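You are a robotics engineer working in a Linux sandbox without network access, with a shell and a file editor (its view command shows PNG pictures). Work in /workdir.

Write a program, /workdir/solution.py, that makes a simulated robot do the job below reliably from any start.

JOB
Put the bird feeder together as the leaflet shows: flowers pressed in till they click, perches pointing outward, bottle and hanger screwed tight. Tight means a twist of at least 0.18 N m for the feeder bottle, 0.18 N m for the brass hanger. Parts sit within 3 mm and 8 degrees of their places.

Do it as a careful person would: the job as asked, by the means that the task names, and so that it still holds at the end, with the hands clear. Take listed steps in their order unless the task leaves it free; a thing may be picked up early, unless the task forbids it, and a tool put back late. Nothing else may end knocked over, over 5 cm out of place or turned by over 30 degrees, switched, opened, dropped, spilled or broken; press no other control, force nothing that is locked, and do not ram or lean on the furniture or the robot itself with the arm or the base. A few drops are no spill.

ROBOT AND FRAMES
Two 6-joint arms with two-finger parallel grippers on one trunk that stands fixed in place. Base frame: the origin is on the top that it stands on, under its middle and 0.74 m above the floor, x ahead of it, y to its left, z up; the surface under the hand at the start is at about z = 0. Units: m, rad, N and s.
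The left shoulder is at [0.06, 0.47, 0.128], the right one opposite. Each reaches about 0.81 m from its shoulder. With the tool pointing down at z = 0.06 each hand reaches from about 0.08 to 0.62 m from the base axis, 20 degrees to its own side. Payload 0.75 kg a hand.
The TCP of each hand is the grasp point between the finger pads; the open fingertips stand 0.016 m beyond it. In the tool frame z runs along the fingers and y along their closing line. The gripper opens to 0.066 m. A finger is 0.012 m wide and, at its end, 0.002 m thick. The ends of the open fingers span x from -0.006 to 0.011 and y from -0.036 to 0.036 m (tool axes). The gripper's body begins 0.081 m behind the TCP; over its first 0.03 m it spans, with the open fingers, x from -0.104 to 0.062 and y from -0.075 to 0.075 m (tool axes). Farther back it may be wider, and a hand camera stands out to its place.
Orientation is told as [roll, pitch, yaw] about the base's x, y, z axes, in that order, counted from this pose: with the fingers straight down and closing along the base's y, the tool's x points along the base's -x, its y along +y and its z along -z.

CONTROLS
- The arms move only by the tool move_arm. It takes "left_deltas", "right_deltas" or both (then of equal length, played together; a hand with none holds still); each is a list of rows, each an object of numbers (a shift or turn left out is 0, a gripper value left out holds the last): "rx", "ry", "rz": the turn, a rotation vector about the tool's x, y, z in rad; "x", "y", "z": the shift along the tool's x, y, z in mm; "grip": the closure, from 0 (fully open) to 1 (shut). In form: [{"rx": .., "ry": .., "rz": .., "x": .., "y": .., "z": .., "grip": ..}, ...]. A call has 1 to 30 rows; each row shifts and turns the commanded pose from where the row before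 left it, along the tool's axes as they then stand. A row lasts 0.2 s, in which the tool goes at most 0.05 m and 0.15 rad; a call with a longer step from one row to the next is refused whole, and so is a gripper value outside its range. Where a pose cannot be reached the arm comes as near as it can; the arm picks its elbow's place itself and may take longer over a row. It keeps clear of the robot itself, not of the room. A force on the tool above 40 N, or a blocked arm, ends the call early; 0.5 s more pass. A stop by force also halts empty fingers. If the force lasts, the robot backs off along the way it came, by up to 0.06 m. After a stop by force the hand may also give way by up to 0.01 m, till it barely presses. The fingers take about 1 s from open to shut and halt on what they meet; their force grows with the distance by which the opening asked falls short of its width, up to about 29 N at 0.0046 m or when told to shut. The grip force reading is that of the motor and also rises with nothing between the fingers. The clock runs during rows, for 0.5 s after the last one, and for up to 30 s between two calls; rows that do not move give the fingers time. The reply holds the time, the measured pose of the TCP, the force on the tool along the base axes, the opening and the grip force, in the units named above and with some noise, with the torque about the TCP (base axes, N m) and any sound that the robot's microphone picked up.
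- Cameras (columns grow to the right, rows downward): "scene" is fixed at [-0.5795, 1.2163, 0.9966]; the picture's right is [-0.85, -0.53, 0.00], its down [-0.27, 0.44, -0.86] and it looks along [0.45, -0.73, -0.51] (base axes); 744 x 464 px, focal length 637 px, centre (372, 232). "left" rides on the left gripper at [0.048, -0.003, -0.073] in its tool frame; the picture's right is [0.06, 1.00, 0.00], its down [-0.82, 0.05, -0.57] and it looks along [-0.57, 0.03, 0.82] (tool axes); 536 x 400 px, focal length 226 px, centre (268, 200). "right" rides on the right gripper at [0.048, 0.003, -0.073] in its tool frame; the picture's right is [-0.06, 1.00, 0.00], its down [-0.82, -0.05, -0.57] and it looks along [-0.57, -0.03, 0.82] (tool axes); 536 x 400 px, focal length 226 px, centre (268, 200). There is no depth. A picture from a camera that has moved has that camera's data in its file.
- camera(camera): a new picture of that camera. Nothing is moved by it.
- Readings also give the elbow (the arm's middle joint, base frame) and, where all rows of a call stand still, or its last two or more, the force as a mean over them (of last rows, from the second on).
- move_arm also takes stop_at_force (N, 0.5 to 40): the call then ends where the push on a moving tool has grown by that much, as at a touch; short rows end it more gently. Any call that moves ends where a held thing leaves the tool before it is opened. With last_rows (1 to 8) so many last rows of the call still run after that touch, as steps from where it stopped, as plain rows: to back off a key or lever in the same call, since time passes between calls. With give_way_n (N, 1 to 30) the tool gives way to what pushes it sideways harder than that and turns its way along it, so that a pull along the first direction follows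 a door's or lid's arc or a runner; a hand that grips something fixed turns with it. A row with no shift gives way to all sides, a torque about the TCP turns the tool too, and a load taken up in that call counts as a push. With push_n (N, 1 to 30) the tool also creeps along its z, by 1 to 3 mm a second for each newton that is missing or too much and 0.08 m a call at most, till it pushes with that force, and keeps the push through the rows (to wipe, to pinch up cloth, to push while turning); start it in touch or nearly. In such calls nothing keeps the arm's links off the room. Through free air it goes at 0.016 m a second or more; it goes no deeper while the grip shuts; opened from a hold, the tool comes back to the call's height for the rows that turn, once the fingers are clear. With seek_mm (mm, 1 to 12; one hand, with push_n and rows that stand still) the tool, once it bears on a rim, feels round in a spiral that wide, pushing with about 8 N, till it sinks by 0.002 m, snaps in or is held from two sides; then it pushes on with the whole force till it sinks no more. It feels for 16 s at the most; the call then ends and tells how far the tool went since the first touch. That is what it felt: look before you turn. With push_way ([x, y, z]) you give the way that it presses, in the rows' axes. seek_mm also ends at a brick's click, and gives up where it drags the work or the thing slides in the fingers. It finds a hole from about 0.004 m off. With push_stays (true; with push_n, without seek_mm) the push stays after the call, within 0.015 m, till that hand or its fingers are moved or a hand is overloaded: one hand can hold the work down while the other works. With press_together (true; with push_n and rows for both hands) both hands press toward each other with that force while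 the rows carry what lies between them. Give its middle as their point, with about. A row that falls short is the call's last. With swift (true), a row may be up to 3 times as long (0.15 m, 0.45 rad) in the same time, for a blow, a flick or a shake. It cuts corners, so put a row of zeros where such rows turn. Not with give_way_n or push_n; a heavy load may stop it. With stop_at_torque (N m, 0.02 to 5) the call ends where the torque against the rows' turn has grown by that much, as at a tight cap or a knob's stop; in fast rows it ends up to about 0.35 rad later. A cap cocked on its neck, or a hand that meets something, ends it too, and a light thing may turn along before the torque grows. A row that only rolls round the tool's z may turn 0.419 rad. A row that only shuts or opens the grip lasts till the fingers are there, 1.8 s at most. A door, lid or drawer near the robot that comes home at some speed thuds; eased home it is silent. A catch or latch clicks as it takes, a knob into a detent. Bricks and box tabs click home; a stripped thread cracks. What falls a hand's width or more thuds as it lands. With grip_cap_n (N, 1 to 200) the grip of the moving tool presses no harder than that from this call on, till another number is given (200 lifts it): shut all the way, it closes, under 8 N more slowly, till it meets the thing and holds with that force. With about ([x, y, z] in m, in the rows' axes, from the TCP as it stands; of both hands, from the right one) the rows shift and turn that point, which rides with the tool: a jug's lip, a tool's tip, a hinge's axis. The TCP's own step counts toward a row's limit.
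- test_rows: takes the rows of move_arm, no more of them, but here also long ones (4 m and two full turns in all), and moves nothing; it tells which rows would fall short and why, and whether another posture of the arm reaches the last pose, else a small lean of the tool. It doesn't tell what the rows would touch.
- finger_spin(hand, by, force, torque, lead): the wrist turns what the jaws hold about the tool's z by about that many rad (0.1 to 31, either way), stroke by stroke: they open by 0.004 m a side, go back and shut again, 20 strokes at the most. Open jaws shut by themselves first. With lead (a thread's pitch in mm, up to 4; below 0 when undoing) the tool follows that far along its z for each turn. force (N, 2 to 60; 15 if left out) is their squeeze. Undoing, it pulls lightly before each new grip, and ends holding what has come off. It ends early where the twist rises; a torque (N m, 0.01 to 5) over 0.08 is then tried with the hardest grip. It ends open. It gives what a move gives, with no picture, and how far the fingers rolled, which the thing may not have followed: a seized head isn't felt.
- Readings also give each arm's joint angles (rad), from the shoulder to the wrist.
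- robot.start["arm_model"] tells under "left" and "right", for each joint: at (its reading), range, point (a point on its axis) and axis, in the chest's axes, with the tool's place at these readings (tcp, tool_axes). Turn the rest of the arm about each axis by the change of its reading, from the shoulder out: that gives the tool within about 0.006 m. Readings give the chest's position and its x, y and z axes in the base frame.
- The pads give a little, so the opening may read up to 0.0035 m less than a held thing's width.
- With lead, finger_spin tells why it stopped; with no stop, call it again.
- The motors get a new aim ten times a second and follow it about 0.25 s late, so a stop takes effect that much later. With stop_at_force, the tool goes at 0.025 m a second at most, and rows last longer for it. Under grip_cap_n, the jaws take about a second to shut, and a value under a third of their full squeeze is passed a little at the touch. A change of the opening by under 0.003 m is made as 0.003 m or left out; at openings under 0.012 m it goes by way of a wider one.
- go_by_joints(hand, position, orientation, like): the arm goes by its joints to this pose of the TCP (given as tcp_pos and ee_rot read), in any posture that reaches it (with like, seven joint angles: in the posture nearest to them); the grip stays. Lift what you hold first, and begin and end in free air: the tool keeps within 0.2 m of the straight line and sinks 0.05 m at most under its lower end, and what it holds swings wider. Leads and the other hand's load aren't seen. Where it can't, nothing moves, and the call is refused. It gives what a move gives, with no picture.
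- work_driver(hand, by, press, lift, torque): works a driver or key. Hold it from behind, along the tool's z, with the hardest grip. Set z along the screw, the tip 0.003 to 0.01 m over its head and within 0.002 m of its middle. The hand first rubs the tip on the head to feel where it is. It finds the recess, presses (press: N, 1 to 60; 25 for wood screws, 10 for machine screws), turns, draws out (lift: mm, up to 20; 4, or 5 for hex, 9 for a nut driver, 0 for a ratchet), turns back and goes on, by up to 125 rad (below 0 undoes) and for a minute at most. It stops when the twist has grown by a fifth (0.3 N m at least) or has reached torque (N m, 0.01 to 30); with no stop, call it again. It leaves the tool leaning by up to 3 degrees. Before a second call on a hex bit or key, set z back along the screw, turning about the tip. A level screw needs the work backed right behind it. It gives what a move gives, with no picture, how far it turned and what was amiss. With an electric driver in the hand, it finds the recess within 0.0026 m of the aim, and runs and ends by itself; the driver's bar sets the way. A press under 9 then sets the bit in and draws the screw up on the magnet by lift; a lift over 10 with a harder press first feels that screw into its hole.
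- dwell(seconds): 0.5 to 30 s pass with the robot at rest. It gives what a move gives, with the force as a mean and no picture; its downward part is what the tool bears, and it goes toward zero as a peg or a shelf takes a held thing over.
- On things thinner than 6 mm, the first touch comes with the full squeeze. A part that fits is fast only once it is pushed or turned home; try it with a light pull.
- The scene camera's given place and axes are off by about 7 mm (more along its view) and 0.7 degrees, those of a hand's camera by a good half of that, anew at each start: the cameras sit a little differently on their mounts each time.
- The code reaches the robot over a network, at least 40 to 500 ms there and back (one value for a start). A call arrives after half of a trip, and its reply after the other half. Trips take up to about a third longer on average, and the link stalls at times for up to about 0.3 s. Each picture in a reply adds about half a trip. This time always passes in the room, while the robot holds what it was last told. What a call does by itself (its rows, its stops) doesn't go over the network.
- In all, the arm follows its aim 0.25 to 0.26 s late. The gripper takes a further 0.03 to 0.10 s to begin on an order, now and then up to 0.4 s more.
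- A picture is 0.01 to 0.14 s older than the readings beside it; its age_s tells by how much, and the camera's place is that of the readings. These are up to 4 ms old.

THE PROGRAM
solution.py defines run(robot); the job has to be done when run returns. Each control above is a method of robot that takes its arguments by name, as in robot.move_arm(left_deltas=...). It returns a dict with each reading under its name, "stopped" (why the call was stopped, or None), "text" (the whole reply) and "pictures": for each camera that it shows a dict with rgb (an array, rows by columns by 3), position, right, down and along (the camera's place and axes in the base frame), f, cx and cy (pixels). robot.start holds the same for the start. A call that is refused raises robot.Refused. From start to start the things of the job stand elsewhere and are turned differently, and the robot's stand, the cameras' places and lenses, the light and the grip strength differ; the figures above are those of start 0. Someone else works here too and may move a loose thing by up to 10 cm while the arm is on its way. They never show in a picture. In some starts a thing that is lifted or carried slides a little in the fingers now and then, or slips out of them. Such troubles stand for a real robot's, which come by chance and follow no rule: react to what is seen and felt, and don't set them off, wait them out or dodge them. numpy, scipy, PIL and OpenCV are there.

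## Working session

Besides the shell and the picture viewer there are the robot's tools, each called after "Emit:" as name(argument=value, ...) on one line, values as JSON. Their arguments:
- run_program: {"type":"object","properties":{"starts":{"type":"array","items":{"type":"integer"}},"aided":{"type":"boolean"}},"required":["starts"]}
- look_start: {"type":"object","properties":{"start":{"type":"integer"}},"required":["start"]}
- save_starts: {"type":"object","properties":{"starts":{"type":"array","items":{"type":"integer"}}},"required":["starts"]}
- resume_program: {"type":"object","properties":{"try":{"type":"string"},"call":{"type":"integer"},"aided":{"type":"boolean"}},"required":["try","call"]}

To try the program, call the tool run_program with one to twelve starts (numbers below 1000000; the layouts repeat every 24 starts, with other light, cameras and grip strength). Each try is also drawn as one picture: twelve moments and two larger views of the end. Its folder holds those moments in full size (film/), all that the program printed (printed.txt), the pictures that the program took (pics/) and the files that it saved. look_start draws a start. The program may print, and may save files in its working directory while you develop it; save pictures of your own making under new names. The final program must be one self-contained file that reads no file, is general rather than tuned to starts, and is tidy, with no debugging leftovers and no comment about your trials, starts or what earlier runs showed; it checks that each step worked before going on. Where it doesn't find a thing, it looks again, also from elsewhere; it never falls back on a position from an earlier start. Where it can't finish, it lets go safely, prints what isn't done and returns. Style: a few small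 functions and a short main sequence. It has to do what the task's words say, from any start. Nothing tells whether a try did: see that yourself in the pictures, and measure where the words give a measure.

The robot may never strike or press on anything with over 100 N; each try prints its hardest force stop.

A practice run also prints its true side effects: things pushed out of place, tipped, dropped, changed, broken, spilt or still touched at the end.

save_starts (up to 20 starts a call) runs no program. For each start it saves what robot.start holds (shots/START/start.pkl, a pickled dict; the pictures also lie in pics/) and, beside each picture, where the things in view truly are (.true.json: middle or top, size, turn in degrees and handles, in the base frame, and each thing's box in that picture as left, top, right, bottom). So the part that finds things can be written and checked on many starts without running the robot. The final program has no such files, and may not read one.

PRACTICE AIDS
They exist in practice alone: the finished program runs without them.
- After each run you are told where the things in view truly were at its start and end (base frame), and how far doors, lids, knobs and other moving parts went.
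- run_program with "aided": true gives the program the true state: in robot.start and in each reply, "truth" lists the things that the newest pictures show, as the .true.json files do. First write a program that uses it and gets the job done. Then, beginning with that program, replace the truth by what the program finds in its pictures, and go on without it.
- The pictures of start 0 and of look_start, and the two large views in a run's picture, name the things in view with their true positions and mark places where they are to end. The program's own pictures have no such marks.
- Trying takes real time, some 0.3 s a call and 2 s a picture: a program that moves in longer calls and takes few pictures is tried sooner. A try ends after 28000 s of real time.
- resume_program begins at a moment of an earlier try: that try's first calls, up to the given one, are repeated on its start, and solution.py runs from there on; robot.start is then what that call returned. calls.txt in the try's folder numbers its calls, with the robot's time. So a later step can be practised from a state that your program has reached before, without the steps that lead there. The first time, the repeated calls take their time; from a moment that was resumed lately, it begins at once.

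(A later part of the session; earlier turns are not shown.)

```bash
cd /workdir; cat src/c_vision.py src/d_parts.py
```

```text
# ---------------------------------------------------------------- pictures

# Each colour is judged from log(red / green), log(blue / green) and brightness,
# after the picture is balanced so that the table top has a fixed colour.
TABLE = np.array([130, 162, 126], np.float32)
COLOURS = {
    "table": lambda r, b, v: ramp(abs(r + 0.21), 0.14, 0.08) * ramp(abs(b + 0.24), 0.14, 0.08),
    "red": lambda r, b, v: ramp(r, 0.2, 0.5) * ramp(b, -0.5, -0.3),
    "yellow": lambda r, b, v: (ramp(b + np.maximum(r, 0), -0.42, -0.7) * ramp(r, 0.7, 0.5)
                               * ramp(r, -0.3, -0.15)),
    "maroon": lambda r, b, v: ramp(r, 0.25, 0.5) * ramp(b, -0.9, -0.4),
    "brass": lambda r, b, v: ramp(b, -0.4, -0.7) * ramp(r, -0.2, 0),
    "black": lambda r, b, v: (ramp(v, 0.75, 0.5) * ramp(r - 0.35 * v, -0.36, -0.24)
                              * ramp(r, 0.45, 0.25) * ramp(b, -0.4, -0.2)),
    "white": lambda r, b, v: ramp(v, 0.3, 0.5) * ramp(r + b, -0.35, -0.15) * ramp(r, 0.3, 0.15),
    "green": lambda r, b, v: ramp(r, -0.28, -0.45),
    "wood": lambda r, b, v: (ramp(r, -0.08, 0.1) * ramp(r, 0.6, 0.45) * ramp(b, -0.95, -0.7)
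                             * ramp(b, -0.1, -0.2)),
    "dark": lambda r, b, v: ramp(v, 0.75, 0.25),
    "brightness": lambda r, b, v: v,
    "bottle": lambda r, b, v: np.maximum(ramp(b, -0.2, -0.09) * ramp(v, 0.45, 0.65),
                                         ramp(r, -0.15, -0.03) * ramp(b, -0.4, -0.25)),
}


def camera_pose(data):
    axes = Rotation.from_matrix(np.c_[data["right"], data["down"], data["along"]])
    return pose(data["position"], axes.as_rotvec())


def sample(image, pixels):
    pixels = pixels.astype(np.float32)
    return cv2.remap(image, pixels[..., 0], pixels[..., 1], cv2.INTER_LINEAR,
                     borderMode=cv2.BORDER_REPLICATE)


class Tones:
    def __init__(self, rgb, balance):
        self.rgb, self.balance = rgb, balance


@functools.lru_cache(16)
def colour_map(tones, name):
    r, g, b = cv2.split(cv2.GaussianBlur(np.float32(tones.rgb), (0, 0), 0.7) * tones.balance + 6)
    return COLOURS[name](np.log(r / g), np.log(b / g), np.maximum(np.maximum(r, g), b) / 168)


class Picture:
    """A hand camera's picture, with a mask of what must not be looked at."""

    def __init__(self, arm, data):
        self.arm, self.f = arm, data["f"]
        self.middle = np.array([data["cx"], data["cy"]]) - 0.5
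        self.reading = arm.joints_read(camera_pose(data) @ inv(arm.given_mount))
        self.opening = arm.opening
        self.rgb = np.ascontiguousarray(data["rgb"], np.uint8)
        self.size = self.rgb.shape[:2]
        some = self.rgb[::4, ::4].reshape(-1, 3)
        r, g, b = some.T
        top = some[(g > 1.08 * r) & (g > 1.03 * b) & (r > 0.6 * g) & (g > 60)]
        if len(top) > 300:
            arm.balance = np.float32(TABLE / np.median(top, axis=0))
        self.colour = functools.partial(colour_map, Tones(self.rgb, arm.balance))
        self.place()

    def place(self):
        """Work out the camera's pose with the arm's present calibration."""
        self.tool = self.arm.forward(self.reading + self.arm.offset)
        self.eye = self.tool @ self.arm.mount
        self.view = inv(self.eye)
        self.hidden = np.ones(self.size, np.uint8)
        self.hidden[2:-2, 2:-2] = 0
        fingers = finger(1, self.opening) + finger(-1, self.opening)
        self.hidden = self.without([(fingers, self.tool)]).hidden

    def project(self, points, T=np.eye(4)):
        p = apply(self.view @ T, points)
        return p[..., :2] / np.maximum(p[..., 2:], 0.001) * self.f + self.middle, p[..., 2]

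    def on_level(self, pixel, height):
        ray = self.eye[:3, :3] @ np.r_[(pixel - self.middle) / self.f, 1]
        return self.eye[:3, 3] + ray * (height - self.eye[2, 3]) / min(ray[2], -0.01)

    def silhouette(self, pieces, T):
        mask = np.zeros(self.size, np.uint8)
        for piece in pieces:
            pixels, depth = self.project(piece, T)
            if depth.min() > 0.005:
                hull = cv2.convexHull((16 * pixels).astype(np.int32))
                cv2.fillConvexPoly(mask, hull, 1, shift=4)
        return mask

    def without(self, bodies):
        """The same picture with some (pieces, pose) bodies masked out."""
        other = copy.copy(self)
        for pieces, T in bodies:
            other.hidden = other.hidden | cv2.dilate(self.silhouette(pieces, T), np.ones((5, 5)))
        return other

    def rim(self, corners, T):
        """Points along a convex figure's outline, and their outward normals in the picture."""
        pixels, depth = self.project(corners, T)
        if depth.min() < 0.01:
            return np.zeros((0, 3)), np.zeros((0, 2))
        i = cv2.convexHull(pixels.astype(np.float32), returnPoints=False).ravel()
        j = np.roll(i, -1)
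        sides = pixels[j] - pixels[i]
        lengths = norm(sides, axis=1) + 1e-9
        ends = np.cumsum(lengths)
        n = int(np.clip(ends[-1] / 2.5, 4, 400))
        along = (np.arange(n) + 0.5) * ends[-1] / n
        k = np.searchsorted(ends, along)
        i, j, t = i[k], j[k], 1 - (ends[k] - along) / lengths[k]
        t = t * depth[i] / (t * depth[i] + (1 - t) * depth[j])
        return (corners[i] + t[:, None] * (corners[j] - corners[i]),
                sides[k, ::-1] * (1, -1) / lengths[k, None])

    def shows(self, pixels):
        return sample(self.hidden, pixels[:, None])[:, 0] == 0

    def expected_edges(self, kind, T):
        """The outline and the marks of a part, as (colour, points, normals)."""
        points, normals = map(np.vstack, zip(*[self.rim(piece, T) for piece in kind.pieces]))
        if len(points):
            beside = self.project(points, T)[0] + 2 * normals
            free = sample(self.silhouette(kind.pieces, T), beside[:, None])[:, 0] == 0
            yield kind.colour, points[free], normals[free]
        eye = apply(inv(T), self.eye[:3, 3])
        for colour, corners in kind.marks:
            sight = eye - corners.mean(0)
            if sight[2] > 0.35 * norm(sight):
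                yield (colour, *self.rim(corners, T))

    def find_edges(self, colour, pixels, normals, reach):
        """Where a colour ends along each normal, and how clearly."""
        steps = np.arange(-reach - 2, reach + 2.1)
        c = sample(self.colour(colour), pixels[:, None] + steps[:, None] * normals[:, None])
        fall = (c[:, :-4] + c[:, 1:-3] - c[:, 3:-1] - c[:, 4:]) / 2
        best = np.argmax(fall * (1 - 0.4 * (steps[2:-2] / reach) ** 2), axis=1)
        edges = pixels + steps[best + 2, None] * normals
        for _ in range(2):
            across = np.arange(-2.25, 2.3, 0.5)[:, None] * normals[:, None]
            c = sample(self.rgb, edges[:, None] + across).astype(float)
            inner, outer = c[:, :2].mean(1, keepdims=True), c[:, -2:].mean(1, keepdims=True)
            share = ((c - outer) * (inner - outer)).sum(2) / (((inner - outer) ** 2).sum(2) + 1)
            edges = edges + (np.clip(share, 0, 1).sum(1, keepdims=True) / 2 - 2.5) * normals
        clear = ramp(fall[np.arange(len(best)), best], 0.15, 0.5)
        return edges, clear * self.shows(edges + 2 * normals)

    def match(self, kind, T, reach):
        """Points on a part's edges, their normals, where they show and how clearly."""
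        found = [(np.zeros((0, 3)), np.zeros((0, 2)), np.zeros((0, 2)), np.zeros(0))]
        for colour, points, normals in self.expected_edges(kind, T):
            pixels = self.project(points, T)[0]
            seen = self.shows(pixels + 2 * normals) if len(points) else np.zeros(0, bool)
            if seen.any():
                found.append((apply(T, points[seen]), normals[seen],
                              *self.find_edges(colour, pixels[seen], normals[seen], reach)))
        return found


class Fit:
    """A part's pose fitted to the edges in a picture.

    The pose may leave its first guess by about `spread` (shifts, then turns) in `frame`.
    `riders` are (kind, pose on the part) of other parts on top of it, lowest first; they hide
    some of its edges, and those that sit on it without play add their own.
    """

    def __init__(self, picture, kind, guess, spread, reach=8, frame=None, riders=()):
        frame = pose(apply(guess, kind.centre)) if frame is None else frame
        local, spread, change = inv(frame) @ guess, np.array(spread), np.zeros(6)
        self.picture, self.T = picture, guess
        layers = []
        for rider, seat in riders[::-1]:
            layers += [(picture, rider, seat)] if rider.firm else []
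            picture = picture.without([(rider.pieces, guess @ seat)])
        layers.append((picture, kind, np.eye(4)))
        for reach in [r for r in (24, 18, 12, 8, 5, 3, 3, 3) if r <= reach]:
            found = [edges for layer, each, seat in layers
                     for edges in layer.match(each, self.T @ seat, reach)]
            points, normals, edges, clear = map(np.concatenate, zip(*found))
            points = apply(inv(self.T), points)
            for _ in range(3):
                pixels, depth = picture.project(points, self.T)
                error = ((edges - pixels) * normals).sum(1)
                slope = np.c_[picture.f * normals, -((pixels - picture.middle) * normals).sum(1)]
                slope = slope / depth[:, None] @ (picture.view @ frame)[:3, :3]
                lever = apply(inv(frame) @ self.T, points) - change[:3]
                J = np.c_[slope, np.cross(lever, slope)]
                tolerance = np.maximum(max(reach / 2.5, 1.2), 0.5 * MM * picture.f / depth)
                weight = clear / (1 + (error / tolerance) ** 2) ** 2
                self.information = J.T @ (J * weight[:, None])
                stiff = reach / spread ** 2
                change += np.linalg.solve(self.information + np.diag(stiff),
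                                          J.T @ (weight * error) - stiff * change)
                self.T = frame @ pose(change[:3], change[3:]) @ local
        self.support = weight.sum()
        self.quality = self.support / (len(weight) + 5)


# ---------------------------------------------------------------- the parts

UPRIGHT, ON_SIDE = np.eye(4), turned(Y, 90 * DEG)
PAD = np.array([3, 0, 12]) * MM         # where the fingers bear on a part, in the tool's axes
ROUND = 99                              # how often a round part repeats in a full turn
GAP = 6 * MM                            # room beside each finger before it closes


class Grasp:
    """A pose of the tool in a part's axes, with how unwelcome it is and if it serves to fit it."""

    def __init__(self, T, width, cost, fits):
        self.T, self.width, self.cost, self.fits = T, width, cost, fits
        self.opening = min(width + 2 * GAP, WIDEST)


def grasps(height, width, leans, spins=(0,), cost=0, fits=True, shift=(0, 0, 0), axis=UPRIGHT):
    """Grasps across an axis: from the top, or leaning about the closing line (mm, degrees)."""
    return [Grasp(axis @ pose(height * MM * Z, spin * Z) @ turned(Y, lean * DEG) @ DOWN
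                  @ pose(np.array(shift) * MM - PAD), width * MM, cost, fits)
            for spin in spins for lean in leans]


class Kind:
    """A kind of part: its looks, the ways it lies or may be put down, and its grasps."""

    def __init__(self, name, count, colour, pieces, grasps, marks=(), rests=(UPRIGHT,),
                 stands=(UPRIGHT,), repeats=ROUND, brightness=(0, 9), squeeze=200, firm=False):
        self.name, self.count, self.colour, self.brightness = name, count, colour, brightness
        self.pieces, self.marks, self.repeats, self.firm = pieces, marks, repeats, firm
        self.rests, self.stands, self.grasps, self.squeeze = rests, stands, grasps, squeeze
        self.spins = turned(Z, around(24 if repeats == ROUND else 1))
        self.corners = np.vstack(pieces)
        self.centre = (self.corners.min(0) + self.corners.max(0)) / 2
        self.radius = norm(self.corners - self.centre, axis=1).max()
        self.skin = skin(pieces, self.radius / 5)

    def headings(self, rest, n):
        """The part lying like this, at those of n turns about the vertical that differ."""
        different = n // self.repeats if abs(rest[2, 2]) > 0.99 else n
        return turned(Z, around(n)[:max(different, 1)]) @ rest

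    def grounded(self, T, place=None):
        """The pose let down onto the table, with the part's centre over a place if given."""
        shift = np.zeros(T.shape[:-2] + (3,))
        shift[..., 2] = -apply(T, self.corners)[..., 2].min(-1)
        if place is not None:
            shift[..., :2] = place[:2] - apply(T, self.centre)[..., :2]
        return pose(shift) @ T


def resting(up):
    """The turn that brings a direction of a part to the top."""
    axis = np.cross(up, Z)
    return turned(axis / norm(axis), np.arccos(up[2] / norm(up)))


def copies(poses, *pieces):
    return [apply(T, piece) for T in poses for piece in pieces]


PORTS = turned(Z, around(4)) @ pose(50 * MM * X)
SOCKETS = turned(Z, around(4)) @ pose(80 * MM * X)
FLIPS, CROSSWISE = around(2), around(2) + 90 * DEG
ON_AXIS, SHALLOW = (3, 0, 0), (0, 0, -3)

DISH = Kind(
    "dish", 1, "red",
    [lathe((65, 0), (70, 11.5), (70, 20.3), (65.8, 25), n=72), lathe((15, 25), (15, 42), (13, 44))]
    + copies(PORTS, lathe((9, 25), (9, 35.5)))
    + copies(SOCKETS, box((-20, 9), (-9, 9), (5.7, 24.6))),
    grasps(37, 31, range(-45, 46, 15), around(4))
    + grasps(37, 31, (-15, 0, 15), around(4) + 45 * DEG),
    [("dark", mark) for mark in [lathe((10.55, 44))] + copies(PORTS, lathe((4.22, 34.1)))
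     + copies(SOCKETS, box((-4.25, 4.25), (-4.25, 4.25), (23,)))], repeats=4)
FLOWER = Kind(
    "flower", 4, "yellow",
    [lathe((13.95, 16.6), (13.95, 25)), lathe((8.45, 9.3), (8.45, 16.6)),
     lathe((2.7, 0), (3.9, 1.2), (3.9, 9.3), n=12)],
    grasps(21, 27, range(-45, 46, 15)) + grasps(21, 27, (-30, 0, 30), cost=2, shift=SHALLOW)
    + grasps(21, 27, (-90, -65, 65, 90), cost=1, fits=False)
    + grasps(16, 27, (-135, -130, 130, 135), cost=1, fits=False),
    [("maroon", lathe((3.45, 25)))],
    [UPRIGHT, turned(Y, 57 * DEG), ON_SIDE, turned(Y, 180 * DEG)],
    [UPRIGHT, turned(Y, 85 * DEG)], brightness=(0.93, 9), firm=True)
PERCH = Kind(
    "perch", 4, "black",
    [box((-7.7, 7.7), (-7.7, 7.7), (13, 28.7)), box((-4, 4), (-4, 4), (0.5, 13)),
     box((7, 34), (-2.35, 2.35), (16.3, 20.5)),
     apply(pose((0.0342, 0, 0.0182), 90 * DEG * X), lathe((2.8, -22), (2.8, 22), n=12))],
    grasps(21, 15.6, [*range(-135, 46, 15), 135]) + grasps(21, 15.6, range(-45, 136, 15), [np.pi])
    + grasps(24.5, 15.6, (-30, 0, 30), FLIPS, 2)
    + grasps(27, 15.6, (-55, -45, 45, 55), CROSSWISE, 2, shift=SHALLOW)
    + grasps(33, 5.6, (-20, 0, 20), CROSSWISE, 1, False, axis=pose(18.2 * MM * Z) @ ON_SIDE),
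    rests=[turned(Y, 26 * DEG), UPRIGHT, resting(X), resting((0.33, 0.94, 0)),
           resting((0.33, -0.94, 0)), turned(Y, 166 * DEG)],
    stands=[turned(Y, 26 * DEG), resting(X)], repeats=1)
SEAL = Kind(
    "seal", 1, "white", ring((24, 0), (24, 8.5), (17.5, 8.5), (16.5, 7.5), (16.5, 0)),
    grasps(5.5, 48, (-15, 0, 15)) + grasps(7, 48, (-30, 30), cost=1), squeeze=6)
BOTTLE = Kind(
    "bottle", 1, "bottle",
    [lathe((22.7, 0), (22.7, 16)), lathe((19, 16), (19, 21)),
     lathe((19, 21), (28, 34.5), (29, 38.5), (29, 106), (27.4, 114), (18.7, 122)),
     lathe((17.8, 122), (17.8, 126.3)), lathe((3.5, 126), (3.5, 157), n=12)],
    grasps(99, 58, [0], shift=ON_AXIS) + grasps(90, 58, (-60, -50, -40, 40, 50, 60), fits=False)
    + grasps(72, 58, (-115, -90, 90, 115), fits=False),
    [("red", lathe((17.8, 122), (17.8, 126.3)))], [ON_SIDE, UPRIGHT], [UPRIGHT, ON_SIDE], firm=True)
MOAT = Kind(
    "moat", 1, "green", [lathe((27, 0), (27, 18.1), n=40), lathe((8.5, 10), (8.5, 21.2))],
    grasps(11, 54, range(-30, 31, 15)),
    [("dark", lathe((4.4, 21.2))), ("dark", lathe((23.8, 18.1), n=40))],
    squeeze=15, firm=True)
HANGER = Kind(
    "hanger", 1, "brass",
    [lathe((13, 0), (13, 14.7), (10.4, 17.3))]
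    + copies([pose(31.75 * MM * Z, 90 * DEG * X)],
             *ring(*zip(12.25 + 2.2 * np.cos(around(6)), 2.2 * np.sin(around(6))), n=12)),
    grasps(6.5, 26, [0], FLIPS, shift=ON_AXIS)
    + grasps(9, 26, (-75, -65, -55, 55, 65, 75), CROSSWISE, fits=False)
    + grasps(8, 26, (-135, -108, -90, 90, 108, 135), CROSSWISE, fits=False),
    rests=[turned(X, 108 * DEG), UPRIGHT], stands=turned(X, np.radians([0, 15, 28, 108, -108])),
    repeats=2, brightness=(0, 1.1))
SPOT = Kind(        # a place to touch with the fingertips
    "spot", 1, "red", [box((-1, 1), (-1, 1), (0, 1))], grasps(4.4, 0, range(-40, 41, 20)))
LOOSE = [BOTTLE, MOAT, SEAL, FLOWER, HANGER, PERCH]
```

```bash
cd /workdir; cat src/e_world.py src/f_look.py src/g_plan.py
```

```text
# ---------------------------------------------------------------- what is on the table

ON_TABLE = (4 * MM, 4 * MM, 1.5 * MM, 2 * DEG, 2 * DEG, 8 * DEG)
STANDING = (6 * MM, 6 * MM, 1 * MM, 0.5 * DEG, 0.5 * DEG, 8 * DEG)
ANYWHERE = (10 * MM, 10 * MM, 10 * MM, 5 * DEG, 5 * DEG, 8 * DEG)
SITE_RADIUS = 0.125                     # the room that the finished feeder needs
POST = lathe((40, 0), (40, 600))
ROBOT = [lathe((55, 0), (55, 45))] + copies(
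    pose([(0.06, 0.47, 0), (0.06, -0.47, 0)]), lathe((108, 0), (108, 22)),
    lathe((70, 0), (70, 170)), box((-210, 0), (-75, 75), (0, 75)))
WRIST = [box((-22, 22), (-77, 77), (-108, -60)), box((-38, 63), (-22, 22), (-110, -72)),
         apply(pose((-0.097, 0, -0.089), 25 * DEG * Y), box((0, 60), (-27, 27), (-33, 0))),
         lathe((42, -240), (42, -100), n=8)]


@functools.lru_cache(None)
def hand_points(opening_mm):
    """Points on the hand's surface in the tool's axes; the first 16 are the blades' corners."""
    (blade, root), (blade2, root2) = (finger(side, opening_mm * MM) for side in (1, -1))
    tips = skin([blade, blade2], 4 * MM)
    return np.vstack([blade, blade2, tips[tips[:, 2] > 0],
                      skin([blade, blade2, root, root2], 13 * MM), skin(WRIST, 22 * MM)])


class Relief:
    """The height of everything on the table, on a millimetre grid, widened by a margin."""
    CORNER = np.array([-0.25, -0.85])

    def __init__(self, pieces, margin_mm):
        heights = np.zeros((1700, 1200), np.float32)
        for piece in sorted(pieces, key=lambda piece: piece[:, 2].max()):
            cells = np.round((piece[:, :2] - self.CORNER) / MM).astype(np.int32)
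            cv2.fillConvexPoly(heights, cv2.convexHull(cells), float(piece[:, 2].max()))
        size = (2 * margin_mm + 1,) * 2
        self.heights = cv2.dilate(heights, cv2.getStructuringElement(cv2.MORPH_ELLIPSE, size))

    def cells(self, points):
        cells = ((points[..., :2] - self.CORNER) / MM + 0.5).astype(int)
        return cells[..., 1].clip(0, 1699), cells[..., 0].clip(0, 1199)

    def under(self, points):
        return self.heights[self.cells(points)]

    def room(self, points):
        """Level distances of points from the nearest thing."""
        free = (self.heights == 0).astype(np.uint8)
        return cv2.distanceTransform(free, cv2.DIST_L2, 5)[self.cells(points)] * MM

    def clearance(self, points):
        return (points[..., 2] - self.under(points)).min(-1)

    def arm_clearance(self, arm, q, points):
        """How far the forearm and some points that ride with the tool stay above things.

        The farther a point is from the fingertips, the more headroom it is given.
        """
        elbow, wrist, tool = (arm.base @ T for T in chain(q))
        forearm = np.linspace(elbow[..., :3, 3], wrist[..., :3, 3], 9, axis=-2)[..., 3:, :]
        forearm = np.concatenate([forearm + 0.03 * (side - Z) for side in (X, -X, Y, -Y)], -2)
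        riding = apply(tool, points) - np.outer(0.06 * np.maximum(0.01 - points[:, 2], 0), Z)
        return np.minimum(self.clearance(riding), self.clearance(forearm))


class Part:
    """A part's pose, with the support of the edges that gave it (0: a mere guess)."""

    def __init__(self, kind, T, support=0):
        self.kind, self.T, self.support = kind, T, support
        self.votes = 0      # how much the colours in all pictures speak for it

    @property
    def place(self):
        return apply(self.T, self.kind.centre)

    @property
    def body(self):
        return self.kind.pieces, self.T


def colour_within(picture, kind, T):
    """How well each pixel where a part should show has the part's colour."""
    return picture.colour(kind.colour)[picture.silhouette(kind.pieces, T) > picture.hidden]


def merit(fit, kind):
    """How strongly colour and edges speak for a fit; 0 if they do not."""
    colour = colour_within(fit.picture, kind, fit.T)
    if fit.quality < 0.42 or not len(colour) or colour.mean() < 1 - 0.7 * fit.quality:
        return 0
    return max((colour - 0.4).sum() * fit.quality, 0)


def slide_onto(picture, kind, T, votes):
    """Shift a pose level with the table to where its silhouette collects the most votes."""
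    mask = picture.silhouette(kind.pieces, T)
    x, y, w, h = cv2.boundingRect(mask)
    if min(w, h) < 3:
        return 0, T
    slack = int(0.5 * max(w, h))
    window = cv2.getRectSubPix(votes, (w + 2 * slack, h + 2 * slack),
                               (x + (w - 1) / 2, y + (h - 1) / 2))
    scores = cv2.matchTemplate(window, mask[y:y + h, x:x + w].astype(np.float32), cv2.TM_CCORR)
    _, score, _, best = cv2.minMaxLoc(scores)
    centre = apply(T, kind.centre)
    pixel = picture.project(centre)[0] + best - slack
    return score, pose(picture.on_level(pixel, centre[2]) - centre) @ T


def recognise(picture, kind, place, floors=(0,), spread=ON_TABLE, likely=None):
    """The best fit of a part that lies near a place; a likely pose is given a head start."""
    votes = (2 * picture.colour(kind.colour) - 1) * (picture.hidden == 0)
    guesses = []
    for floor in floors:
        for rest in kind.rests:
            poses = raised(kind.grounded(kind.headings(rest, 48 if kind is DISH else 24), place), floor)
            slid = [slide_onto(picture, kind, T, votes) for T in poses]
            guesses += sorted(slid, key=lambda guess: -guess[0])[:2]
    guesses = [T for score, T in sorted(guesses, key=lambda guess: -guess[0])[:5] if score > 0]
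    if likely is not None and norm(apply(likely, kind.centre) - place) < kind.radius:
        guesses.append(likely)
    fits = []
    for T in guesses:
        size = kind.radius * picture.f / picture.project(kind.centre, T)[1]
        fit = Fit(picture, kind, T, spread, max(size / 4, 5))
        fit.merit = merit(fit, kind) * (1.12 if T is likely else 1)
        fits += [fit] if fit.merit else []
    return max(fits, key=lambda fit: fit.merit, default=None)


def blobs(picture, kind):
    """Places on the table where a patch of a part's colour and rough size shows."""
    mask = ((picture.colour(kind.colour) > 0.5) > picture.hidden).astype(np.uint8)
    mask = cv2.morphologyEx(mask, cv2.MORPH_CLOSE, np.ones((3, 3)))
    n, labels, stats, middles = cv2.connectedComponentsWithStats(mask)
    for label in range(1, n):
        place = picture.on_level(middles[label], 0.015)
        scale = picture.project(place)[1] / picture.f / kind.radius
        if (0.2 < stats[label, cv2.CC_STAT_AREA] * scale ** 2 < 9
                and 0 < place[0] < 0.75 and abs(place[1]) < 0.68):
            brightness = np.median(picture.colour("brightness")[labels == label])
            if kind.brightness[0] < brightness < kind.brightness[1]:
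                yield place


def find_holders(pictures):
    """The wooden boards, from a map of the table pieced together from pictures."""
    x, y = np.meshgrid(np.arange(0, 0.65, 0.003), np.arange(-0.65, 0.65, 0.003))
    points = np.dstack([x, y, np.full(x.shape, 0.017)])
    votes = np.zeros(x.shape)
    for picture in pictures:
        pixels = picture.project(points)[0]
        votes += (sample(picture.colour("wood"), pixels) - 0.4) * (sample(picture.hidden, pixels) == 0)
    wood = cv2.morphologyEx((votes > 0).astype(np.uint8), cv2.MORPH_CLOSE, np.ones((5, 5)))
    n, labels = cv2.connectedComponents(cv2.morphologyEx(wood, cv2.MORPH_OPEN, np.ones((11, 11))))
    for label in range(1, n):
        frame = cv2.minAreaRect(points[labels == label][:, :2].astype(np.float32))
        if 0.07 < min(frame[1]) and max(frame[1]) < 0.25:
            yield np.array([(x, y, z) for x, y in cv2.boxPoints(frame) for z in (0, 0.018)])


def find_leaflet(pictures):
    """The leaflet, which leans back from its lower edge, as a row of boxes."""
    x, y, yaw = np.mgrid[0.35:0.8:0.01, -0.4:0.4:0.02, -0.5:0.51:0.07].reshape(3, -1)
    poses = pose(np.c_[x, y, 0 * x], np.outer(yaw, Z))
    across = np.linspace(-0.2, 0.2, 7)
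    sheet = [(0.45 * up, side, 0.89 * up) for up in (0.008, 0.025, 0.06) for side in across]
    beside = [(-gap, side, 0) for gap in (0.008, 0.025) for side in across]
    beside += [(0.45 * up, side, 0.89 * up) for up in (0.008, 0.025, 0.06) for side in (-0.225, 0.225)]
    signs = np.r_[np.ones(len(sheet)), -np.ones(len(beside))]
    votes = np.zeros(len(poses))
    for picture in pictures:
        paper = (picture.colour("white") - picture.colour("table") + 1) * (picture.hidden == 0)
        paper = paper + picture.hidden - 1
        votes += sample(paper, picture.project(np.array(sheet + beside), poses)[0]) @ signs
    steps = [box((x - 15, 215), (-225, 225), (0, min(2 * x + 30, 280))) for x in range(0, 140, 15)]
    return copies([poses[votes.argmax()]], *steps)


class World:
    """The two arms and all that is known of the table."""

    def __init__(self, robot):
        self.robot = robot
        self.arms = [Arm(robot, "left"), Arm(robot, "right")]
        self.arms[0].other, self.arms[1].other = self.arms[::-1]
        self.holders, self.leaflet = [], []
        self.dish = None
        self.site = None    # where the feeder is to be built
        self.loose = []     # parts on the table or in a hand
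        self.fitted = []    # (kind, pose on the dish) of the parts that are in their places
        self.slack = None   # the kind of a fitted part that is not screwed tight yet
        self.setbacks = 0   # in the present step; each one makes the hands look from elsewhere

    def feeder(self):
        """The parts that are on the dish."""
        return [Part(kind, self.dish.T @ T) for kind, T in self.fitted]

    def relief(self, margin_mm, *leave_out, post=True):
        parts = list(self.loose)
        if self.dish and self.dish not in leave_out:
            parts += [self.dish] + self.feeder()
        pieces = ROBOT + [POST] * post + self.holders + self.leaflet
        for part in parts:
            if part not in leave_out:
                pieces += copies([part.T], *part.kind.pieces)
        return Relief(pieces, margin_mm)

    def lacks(self, kind):
        """How many parts of a kind the feeder still lacks."""
        return kind.count - [fitted for fitted, _ in self.fitted].count(kind)

    def see_dish(self, picture):
        """Fit the dish and what is on it where it is thought to be, or else wherever it shows."""
        def refined(T):
            level = pose(T[:3, 3] * (1, 1, 0), np.arctan2(T[1, 0], T[0, 0]) * Z)
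            reach = 24 if picture.eye[2, 3] < 0.16 else 12
            return Fit(picture, DISH, level, STANDING, reach, riders=self.fitted)

        picture = picture.without([part.body for part in self.loose])
        turns = [0] if self.lacks(BOTTLE) else np.arange(-30, 46, 15) * DEG   # screwing may turn it
        fits = [refined(self.dish.T @ turned(Z, turn)) for turn in turns if self.dish]
        if all(fit.quality < 0.35 for fit in fits):
            rough = [recognise(picture, DISH, place, spread=ANYWHERE) for place in blobs(picture, DISH)]
            fits += [refined(fit.T @ quarter) if self.dish else fit
                     for fit in rough if fit for quarter in turned(Z, around(4))]
        fits = [fit for fit in fits if fit.quality > 0.3 and fit.support > 60]
        return max(fits, key=lambda fit: fit.support, default=None)

    def track(self, picture, part):
        """Check a loose part against a picture: True if seen, False if gone, None if unclear."""
        kind = part.kind
        pixels, depth = picture.project(kind.skin, part.T)
        if depth.min() < 0.02 or picture.shows(pixels).mean() < 0.45:
            return None
        fit = Fit(picture, kind, part.T, ON_TABLE, max(0.007 * picture.f / depth.mean(), 5))
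        if merit(fit, kind):
            if fit.support > 0.7 * part.support:
                part.T, part.support = fit.T, fit.support
            return True
        return False if colour_within(picture, kind, part.T).mean() < 0.45 else None

    def search(self, picture, kind, likely):
        """Fits of the parts of a kind that show in a picture and are not known yet."""
        known = self.loose + self.feeder() + ([self.dish] if kind is BOTTLE else [])
        fixed = ROBOT + [POST] + self.leaflet
        picture = picture.without([part.body for part in known] + [(fixed, UPRIGHT)])
        relief = Relief(self.holders + copies([self.dish.T], DISH.pieces[0]), 5)
        for place in blobs(picture, kind):
            floors = {0, float(relief.under(place))}
            for _ in range(kind.count):
                fit = recognise(picture, kind, place, floors, likely=likely)
                if not fit or fit.support < 15:
                    break
                yield fit
                picture = picture.without([(kind.pieces, fit.T)])

    def update(self, pictures, sought=None):
        """Bring the loose parts up to date with some pictures; gives the newly found ones."""
        held = [arm.held.part for arm in self.arms if arm.held]
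        for picture in pictures:
            self.loose = [part for part in self.loose
                          if part in held or self.track(picture, part) is not False]
        known = list(self.loose)
        for kind in filter(self.lacks, LOOSE):
            # From above, a perch looks the same upside down, so its known pose is preferred.
            likely = sought.T if sought and sought.kind is kind is PERCH else None
            fits = [fit for picture in pictures for fit in self.search(picture, kind, likely)]
            found = [Part(kind, fit.T, fit.support) for fit in sorted(fits, key=lambda fit: -fit.merit)]
            parts = [part for part in self.loose if part.kind is kind]
            for picture, part in itertools.product(pictures, parts + found):
                colour = colour_within(picture, kind, part.T)
                part.votes += (colour - 0.4).sum() / (len(colour) + 200)
            for new in found:
                rivals = [part for part in parts + found if norm(part.place - new.place) < kind.radius]
                if not any(part in parts or 0.65 * part.votes > abs(new.votes) for part in rivals):
                    parts.append(new)
            parts.sort(key=lambda part: (part not in held, -part.votes))
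            self.loose = [part for part in self.loose if part.kind is not kind]
            self.loose += parts[:self.lacks(kind)]
        return [part for part in self.loose if part not in known]

    def renew(self, picture, part):
        """Forget a loose part and find it afresh in a picture; None if it does not show."""
        self.loose = [other for other in self.loose if other is not part]
        found = [new for new in self.update([picture], part) if new.kind is part.kind]
        return min(found, key=lambda new: norm(new.place - part.place), default=None)


# ---------------------------------------------------------------- moving about and looking

SWEEP_SHIFTS = (0, 0.04, -0.04, 0.02)


def riding_points(arm):
    """Points on the hand and on what it holds, in the tool's axes."""
    points = hand_points(round(arm.opening / MM))
    if arm.held:
        points = np.vstack([points, apply(arm.held.T, arm.held.part.kind.skin)])
    return points


def route(arm, relief, goal):
    """Joint path to a pose: up, across as low as is clear, and down."""
    start, points, routes = arm.tool, riding_points(arm), []
    for level in min(start[2, 3], goal[2, 3]) + np.arange(0, 0.4, 0.02):
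        legs = []
        for T in (start, goal):
            rise = max(level - T[2, 3], 0)
            lifts = np.linspace(0, rise, int(rise / 0.025 + 1.99))
            q = arm.inverse(pose(np.outer(lifts, Z)) @ T)[0]
            legs.append(q.clip(LOWEST + arm.offset - 0.03, HIGHEST + arm.offset + 0.03))
        n = int(np.abs(legs[1][-1] - legs[0][-1]).max() / 0.03) + 2
        across = np.linspace(legs[0][-1], legs[1][-1], n)
        clearance = relief.arm_clearance(arm, across, points).min()
        pace = 3 if arm.held else 4
        routes.append((min(clearance, 0.02), -level,
                       np.vstack([legs[0][1:], across[pace:-1:pace], legs[1][::-1]])))
        if clearance > 0.02:
            break
    return max(routes, key=lambda route: route[:2])[2]


def travel(world, arm, goal):
    """Take a hand to a pose in free air; an idle other hand in its way goes home first."""
    other = arm.other
    if not other.held and other.miss(other.home) > 0.05:
        go(world, other, other.home)
    go(world, arm, goal)


def go(world, arm, goal):
    relief = world.relief(10, arm.held and arm.held.part, post=False)
    for lift in (0.01, 0.03, 0.03):
        if not arm.aim_known:
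            arm.jump(arm.inverse(raised(arm.tool, lift))[0])
        arm.trim *= 0.5
        path = route(arm, relief, goal)
        if arm.follow(path) and arm.miss(arm.forward(path[-1])) < 0.02:
            return
        arm.aim_known = False
    raise Setback(f"the {arm.name} arm is blocked on its way")


def viewpoints(world, arm, point, distance, headroom):
    """Free tool poses from which a point shows ahead of the fingers, with their joint angles."""
    leans = pose(turn=[(0, 0, 0)] + [(lean * np.cos(a), lean * np.sin(a), 0)
                                     for lean in (15 * DEG, 30 * DEG, 45 * DEG) for a in around(8)])
    turns = (leans[:, None] @ turned(Z, around(16)) @ DOWN).reshape(-1, 4, 4)
    sight = np.array([-np.sin(16 * DEG), 0, np.cos(16 * DEG)])
    poses = pose(point) @ turns @ pose(-arm.mount[:3, 3] - distance * sight)
    q, room = arm.inverse(poses)
    slant = np.arccos(np.clip(-turns[:, 2, :3] @ sight, -1, 1))
    free = (room > 0.1) & (slant < 45 * DEG) & (np.abs(q[:, 3]) < 1.3)
    free[free] = world.relief(20).arm_clearance(arm, q[free], hand_points(66)) > headroom
    return poses[free], q[free], slant[free]


def look_at(world, point, distance, nth=0, arms=None):
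    """A picture of a point, from the best place or from the nth of some other good ones."""
    choices = []
    for farther in (0, 0.05, 0.12):
        for arm in arms or [arm for arm in world.arms if not arm.held]:
            for T, q, slant in zip(*viewpoints(world, arm, point, distance + farther, 0.03)):
                choices.append((3 * slant + 0.15 * np.abs(q - arm.q).sum() + 20 * farther, arm, T))
    if not choices:
        raise Setback("there is no place to look from")
    choices.sort(key=lambda choice: choice[0])
    _, arm, T = choices[(11 * nth + 7 * world.setbacks) % len(choices)]
    arm.grip(WIDEST)
    travel(world, arm, T)
    return arm.picture()


def sweep(world, shift=0.0):
    """Pictures of the whole table from above."""
    pictures = []
    for arm in world.arms:
        arm.grip(WIDEST)
        side = np.sign(arm.base[1, 3]) * (0.25 + shift)
        for x, pitch in ((0.06, 0), (0.19, 0), (0.32, 0), (0.4, 8), (0.42, 24)):
            travel(world, arm, pose((x + shift, side, 0.31), -pitch * DEG * Y) @ DOWN)
            pictures.append(arm.picture())
    return pictures


def calibrate(world, pictures):
    """Find joint offsets and camera mounts that make pictures agree on the dish; gives those."""
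    def assume(x):
        for arm, values in zip(world.arms, x[:24].reshape(2, 12)):
            arm.offset, arm.mount = values[:6], arm.given_mount @ pose(values[6:9], values[9:])
        world.dish.T = pose(x[24:27], x[27] * Z)

    def errors(x, sightings):
        assume(x)
        rows = []
        for arm, reading, seen, weights in sightings:
            miss = inv(arm.forward(reading + arm.offset) @ arm.mount @ seen) @ world.dish.T
            row = weights @ np.r_[miss[:3, 3], rotvec(miss)]
            rows.append(row / (1 + row @ row / 25) ** 0.25)
        return np.concatenate(rows + [x / usual])

    usual = np.r_[([0.012, 0.008, 0.008, 0.05, 0.015, 0.07] + [0.003] * 3 + [0.005] * 3) * 2,
                  10, 10, 0.0005, 100]
    blur = np.diag([0.15 * MM] * 3 + [0.0015] * 3) ** 2
    x = np.r_[np.zeros(24), world.dish.T[:3, 3], np.arctan2(*world.dish.T[1::-1, 0])]
    for reach in (24, 12, 8):
        sightings = []
        for picture in pictures:
            fit = Fit(picture, DISH, world.dish.T, ANYWHERE, reach, world.dish.T)
            if fit.quality > 0.45 and fit.support > 80:
                doubt = 0.3 * inv(fit.information + np.eye(6)) + blur
                sightings.append((picture.arm, picture.reading, picture.view @ fit.T,
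                                  np.linalg.cholesky(inv(doubt)).T))
        x = least_squares(errors, x, args=(sightings,), x_scale=0.01, max_nfev=15).x
        assume(x)
        for picture in pictures:
            picture.place()
    fits = [Fit(picture, DISH, world.dish.T, ANYWHERE, 8, world.dish.T) for picture in pictures]
    return [fit.picture for fit in fits
            if fit.quality > 0.45 and norm((fit.T - world.dish.T)[:3, 3]) < 4 * MM]


def dish_views(world, arm, n):
    """Pictures of the dish from postures that differ as much as they can."""
    poses, q, _ = map(np.concatenate, zip(*[
        viewpoints(world, arm, world.dish.place, distance, 0.08) for distance in (0.2, 0.25, 0.3)]))
    chosen = [np.argmin(norm(q - np.median(q, axis=0), axis=1))]
    while len(chosen) < n:
        chosen.append(norm((q[:, None] - q[chosen]) * (2, 1, 1, 1, 1.5, 0.5), axis=2).min(1).argmax())
    for i in sorted(chosen, key=lambda i: q[i, 5]):
        travel(world, arm, poses[i])
        yield arm.picture()


def survey(world):
    """Find the dish, calibrate both arms on it, and find all else."""
    world.dish = None
    pictures = sweep(world, SWEEP_SHIFTS[world.setbacks % len(SWEEP_SHIFTS)])
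    fits = list(filter(None, [world.see_dish(picture) for picture in pictures]))
    if not fits:
        raise Setback("the dish is not to be seen")
    world.dish = Part(DISH, max(fits, key=lambda fit: fit.support).T)
    world.leaflet = find_leaflet(pictures)
    calibrate(world, pictures)
    views = [view for arm in world.arms for view in dish_views(world, arm, 7)]
    if len(set(views) - set(calibrate(world, pictures + views))) > 2:
        raise Setback("the pictures do not agree on where the dish is")
    world.leaflet = find_leaflet(pictures + views)
    world.holders = list(find_holders(pictures + views))
    world.update(pictures + views)


def find_dish(world):
    """Look for the dish where it was last seen, then from farther off, then everywhere."""
    def pictures():
        for nth, distance in enumerate((0.22, 0.3, 0.3)):
            yield look_at(world, world.dish.place, distance, nth)
        yield from sweep(world)

    for picture in pictures():
        if fit := world.see_dish(picture):
            world.dish.T = fit.T
            return picture
    raise Setback("the dish is not to be seen")


def inspect(world, part):
    """Find a loose part anew from close by; None if it is no longer near its place."""
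    for nth, farther in enumerate((0, 0.12, 0)):
        place = part.place
        picture = look_at(world, place, 0.13 + 1.5 * part.kind.radius + farther, nth)
        part = world.renew(picture, part) or part
        if part in world.loose and not farther and norm(part.place - place) < 0.04:
            break
    return part if part in world.loose else None


def find(world, kind):
    """The loose part of a kind to take next, just seen from close by.

    Parts next to the dish come first, then those that lie awkwardly, while most seats are free.
    """
    for shift in SWEEP_SHIFTS:
        for _ in range(kind.count + 1):
            parts = [part for part in world.loose if part.kind is kind]
            if parts:
                part = min(parts, key=lambda part: (
                    norm(part.place - world.dish.place) > SITE_RADIUS,
                    min(effort(world, part, part.T[None]).min(), 9) - 2 * (tilt(part.T) > 1)))
                if part := inspect(world, part):
                    return part
        find_dish(world)
        world.update(sweep(world, shift))
    raise Trouble(f"no {kind.name} is to be found")


# ---------------------------------------------------------------- planning

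BACKED_OFF = pose(-0.04 * Z)            # the hand comes and leaves along its fingers
SIGHT = np.array([-0.47, 0, 0.88])      # from the camera to the fingertips, in the tool's axes
REGRASP = 3.0                           # the cost of putting a part down on its way


def effort(world, part, poses):
    """How awkward it is to hold a part at some poses, by [pose, spin, arm, grasp]."""
    choices = part.kind.grasps
    tools = (poses[:, None] @ part.kind.spins)[:, :, None] @ np.array([g.T for g in choices])
    i, s, k = np.nonzero((tilt(tools) > 118 * DEG) & (np.abs(tools[..., 2, 1]) < 0.45))
    costs, tools = np.full(tools.shape[:2] + (2, len(choices)), np.inf), tools[i, s, k]
    openings = np.array([round(grasp.opening / MM) for grasp in choices])[k]
    basic = (np.array([grasp.cost for grasp in choices])[k] + (np.pi - tilt(tools)) ** 2
             + np.arccos(np.clip(-tools[:, 2, :3] @ SIGHT, -1, 1)) ** 2 + 6 * tools[:, 2, 1] ** 2)
    tight, loose = world.relief(2, part), world.relief(7, part)
    for (j, arm), opening in itertools.product(enumerate(world.arms), set(openings)):
        for n in np.array_split(np.flatnonzero(openings == opening), len(tools) // 400 + 1):
            q, room = arm.inverse(np.array([tools[n], tools[n] @ BACKED_OFF, raised(tools[n], 0.03)]))
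            within = room.min(0) > 0.04
            n, q, room = n[within], q[:2, within], room.min(0)[within]
            if len(n):
                hits, cramped = (relief.arm_clearance(arm, q, hand_points(opening)).min(0) < -1.5 * MM
                                 for relief in (tight, loose))
                cost = basic[n] + ramp(room, 0.35, 0) + 1.5 * cramped + 0.2 * q[0, :, 3] ** 2
                costs[i[n], s[n], j, k[n]] = np.where(hits, np.inf, cost)
    return costs


def table_grid(step):
    x, y = np.mgrid[0.1:0.5:step, -0.5:0.51:step].reshape(2, -1)
    return np.c_[x, y, 0 * x]


def reaches(world, places):
    """Level distances of places from the two shoulders."""
    return np.array([norm((places - arm.base[:3, 3])[..., :2], axis=-1) for arm in world.arms])


def put_downs(world, part, stands):
    """Poses on free spots all over the table."""
    kind, grid, poses = part.kind, table_grid(0.015), []
    grid = grid[reaches(world, grid).min(0) < 0.52]
    room = np.minimum(world.relief(0, part).room(grid), norm(grid - world.site, axis=1) - SITE_RADIUS)
    for stand in stands:
        footing = norm(((kind.corners - kind.centre) @ stand[:3, :3].T)[:, :2], axis=1).max()
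        spots = grid[room >= min(footing + 0.025, np.sort(room)[-60])]
        chosen = [spots[norm(spots - part.place, axis=1).argmin()]]
        while len(chosen) < 24:
            chosen.append(spots[norm(spots[:, None] - chosen, axis=2).min(1).argmax()])
        poses += [kind.grounded(kind.headings(stand, 12), spot) for spot in chosen]
    return np.concatenate(poses)


def plan(world, part, goals, fitting):
    """The next move that brings a part toward one of some goal poses.

    Gives the arm, the grasp, the pose to bring it to and the number of that goal, or None
    where the part first has to be put down and gripped anew.
    """
    def carrying(poses):
        return 1.5 * norm(poses[:, :3, 3] - part.place, axis=1)[:, None, None, None]

    kind = part.kind
    takes = effort(world, part, part.T[None])[0]
    take = takes.min(0)
    unfit = [0 if grasp.fits or not fitting else np.inf for grasp in kind.grasps]
    poses, costs = goals, 2 * effort(world, part, goals) + unfit + carrying(goals)
    if take.min() < np.inf and (take + costs).min() > take.min() + costs.min() + REGRASP:
        stops = put_downs(world, part, kind.stands)
        there = effort(world, part, stops) + carrying(stops)
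        onward = costs.min((0, 1))
        for _ in range(2):
            through = there + REGRASP + (there + onward).min((1, 2, 3), keepdims=True)
            onward = np.minimum(onward, through.min((0, 1)))
        poses, costs = np.concatenate([goals, stops]), np.concatenate([costs, through])
    if (take + costs).min() == np.inf:
        raise Blocked(f"there is no way to move the {kind.name}")
    i, s, j, k = np.unravel_index((take + costs).argmin(), costs.shape)
    part.T = part.T @ kind.spins[takes[:, j, k].argmin()]
    return world.arms[j], kind.grasps[k], poses[i] @ kind.spins[s], i if i < len(goals) else None


def choose_site(world):
    """A place where both arms can work on the feeder, and the parts that lie in the way."""
    sites = table_grid(0.01)
    sites = sites[sites[:, 0] > 0.195]
    far = reaches(world, sites)
    room = Relief(ROBOT + world.holders + world.leaflet, 0).room(sites)
    cost = (100 * np.maximum(far.min(0) - 0.49, 0) + 30 * np.maximum(far.max(0) - 0.515, 0)
            + 300 * np.maximum(0.105 - room, 0) + 10 * np.maximum(0.23 - sites[:, 0], 0))
    overlaps = np.array([norm((sites[:, None] - apply(part.T, part.kind.skin))[..., :2], axis=-1)
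                         .min(1) < SITE_RADIUS for part in world.loose]).reshape(-1, len(sites))
    best = np.argmin(cost + overlaps.sum(0))
    return sites[best], [part for part, overlap in zip(world.loose, overlaps[:, best]) if overlap]
```

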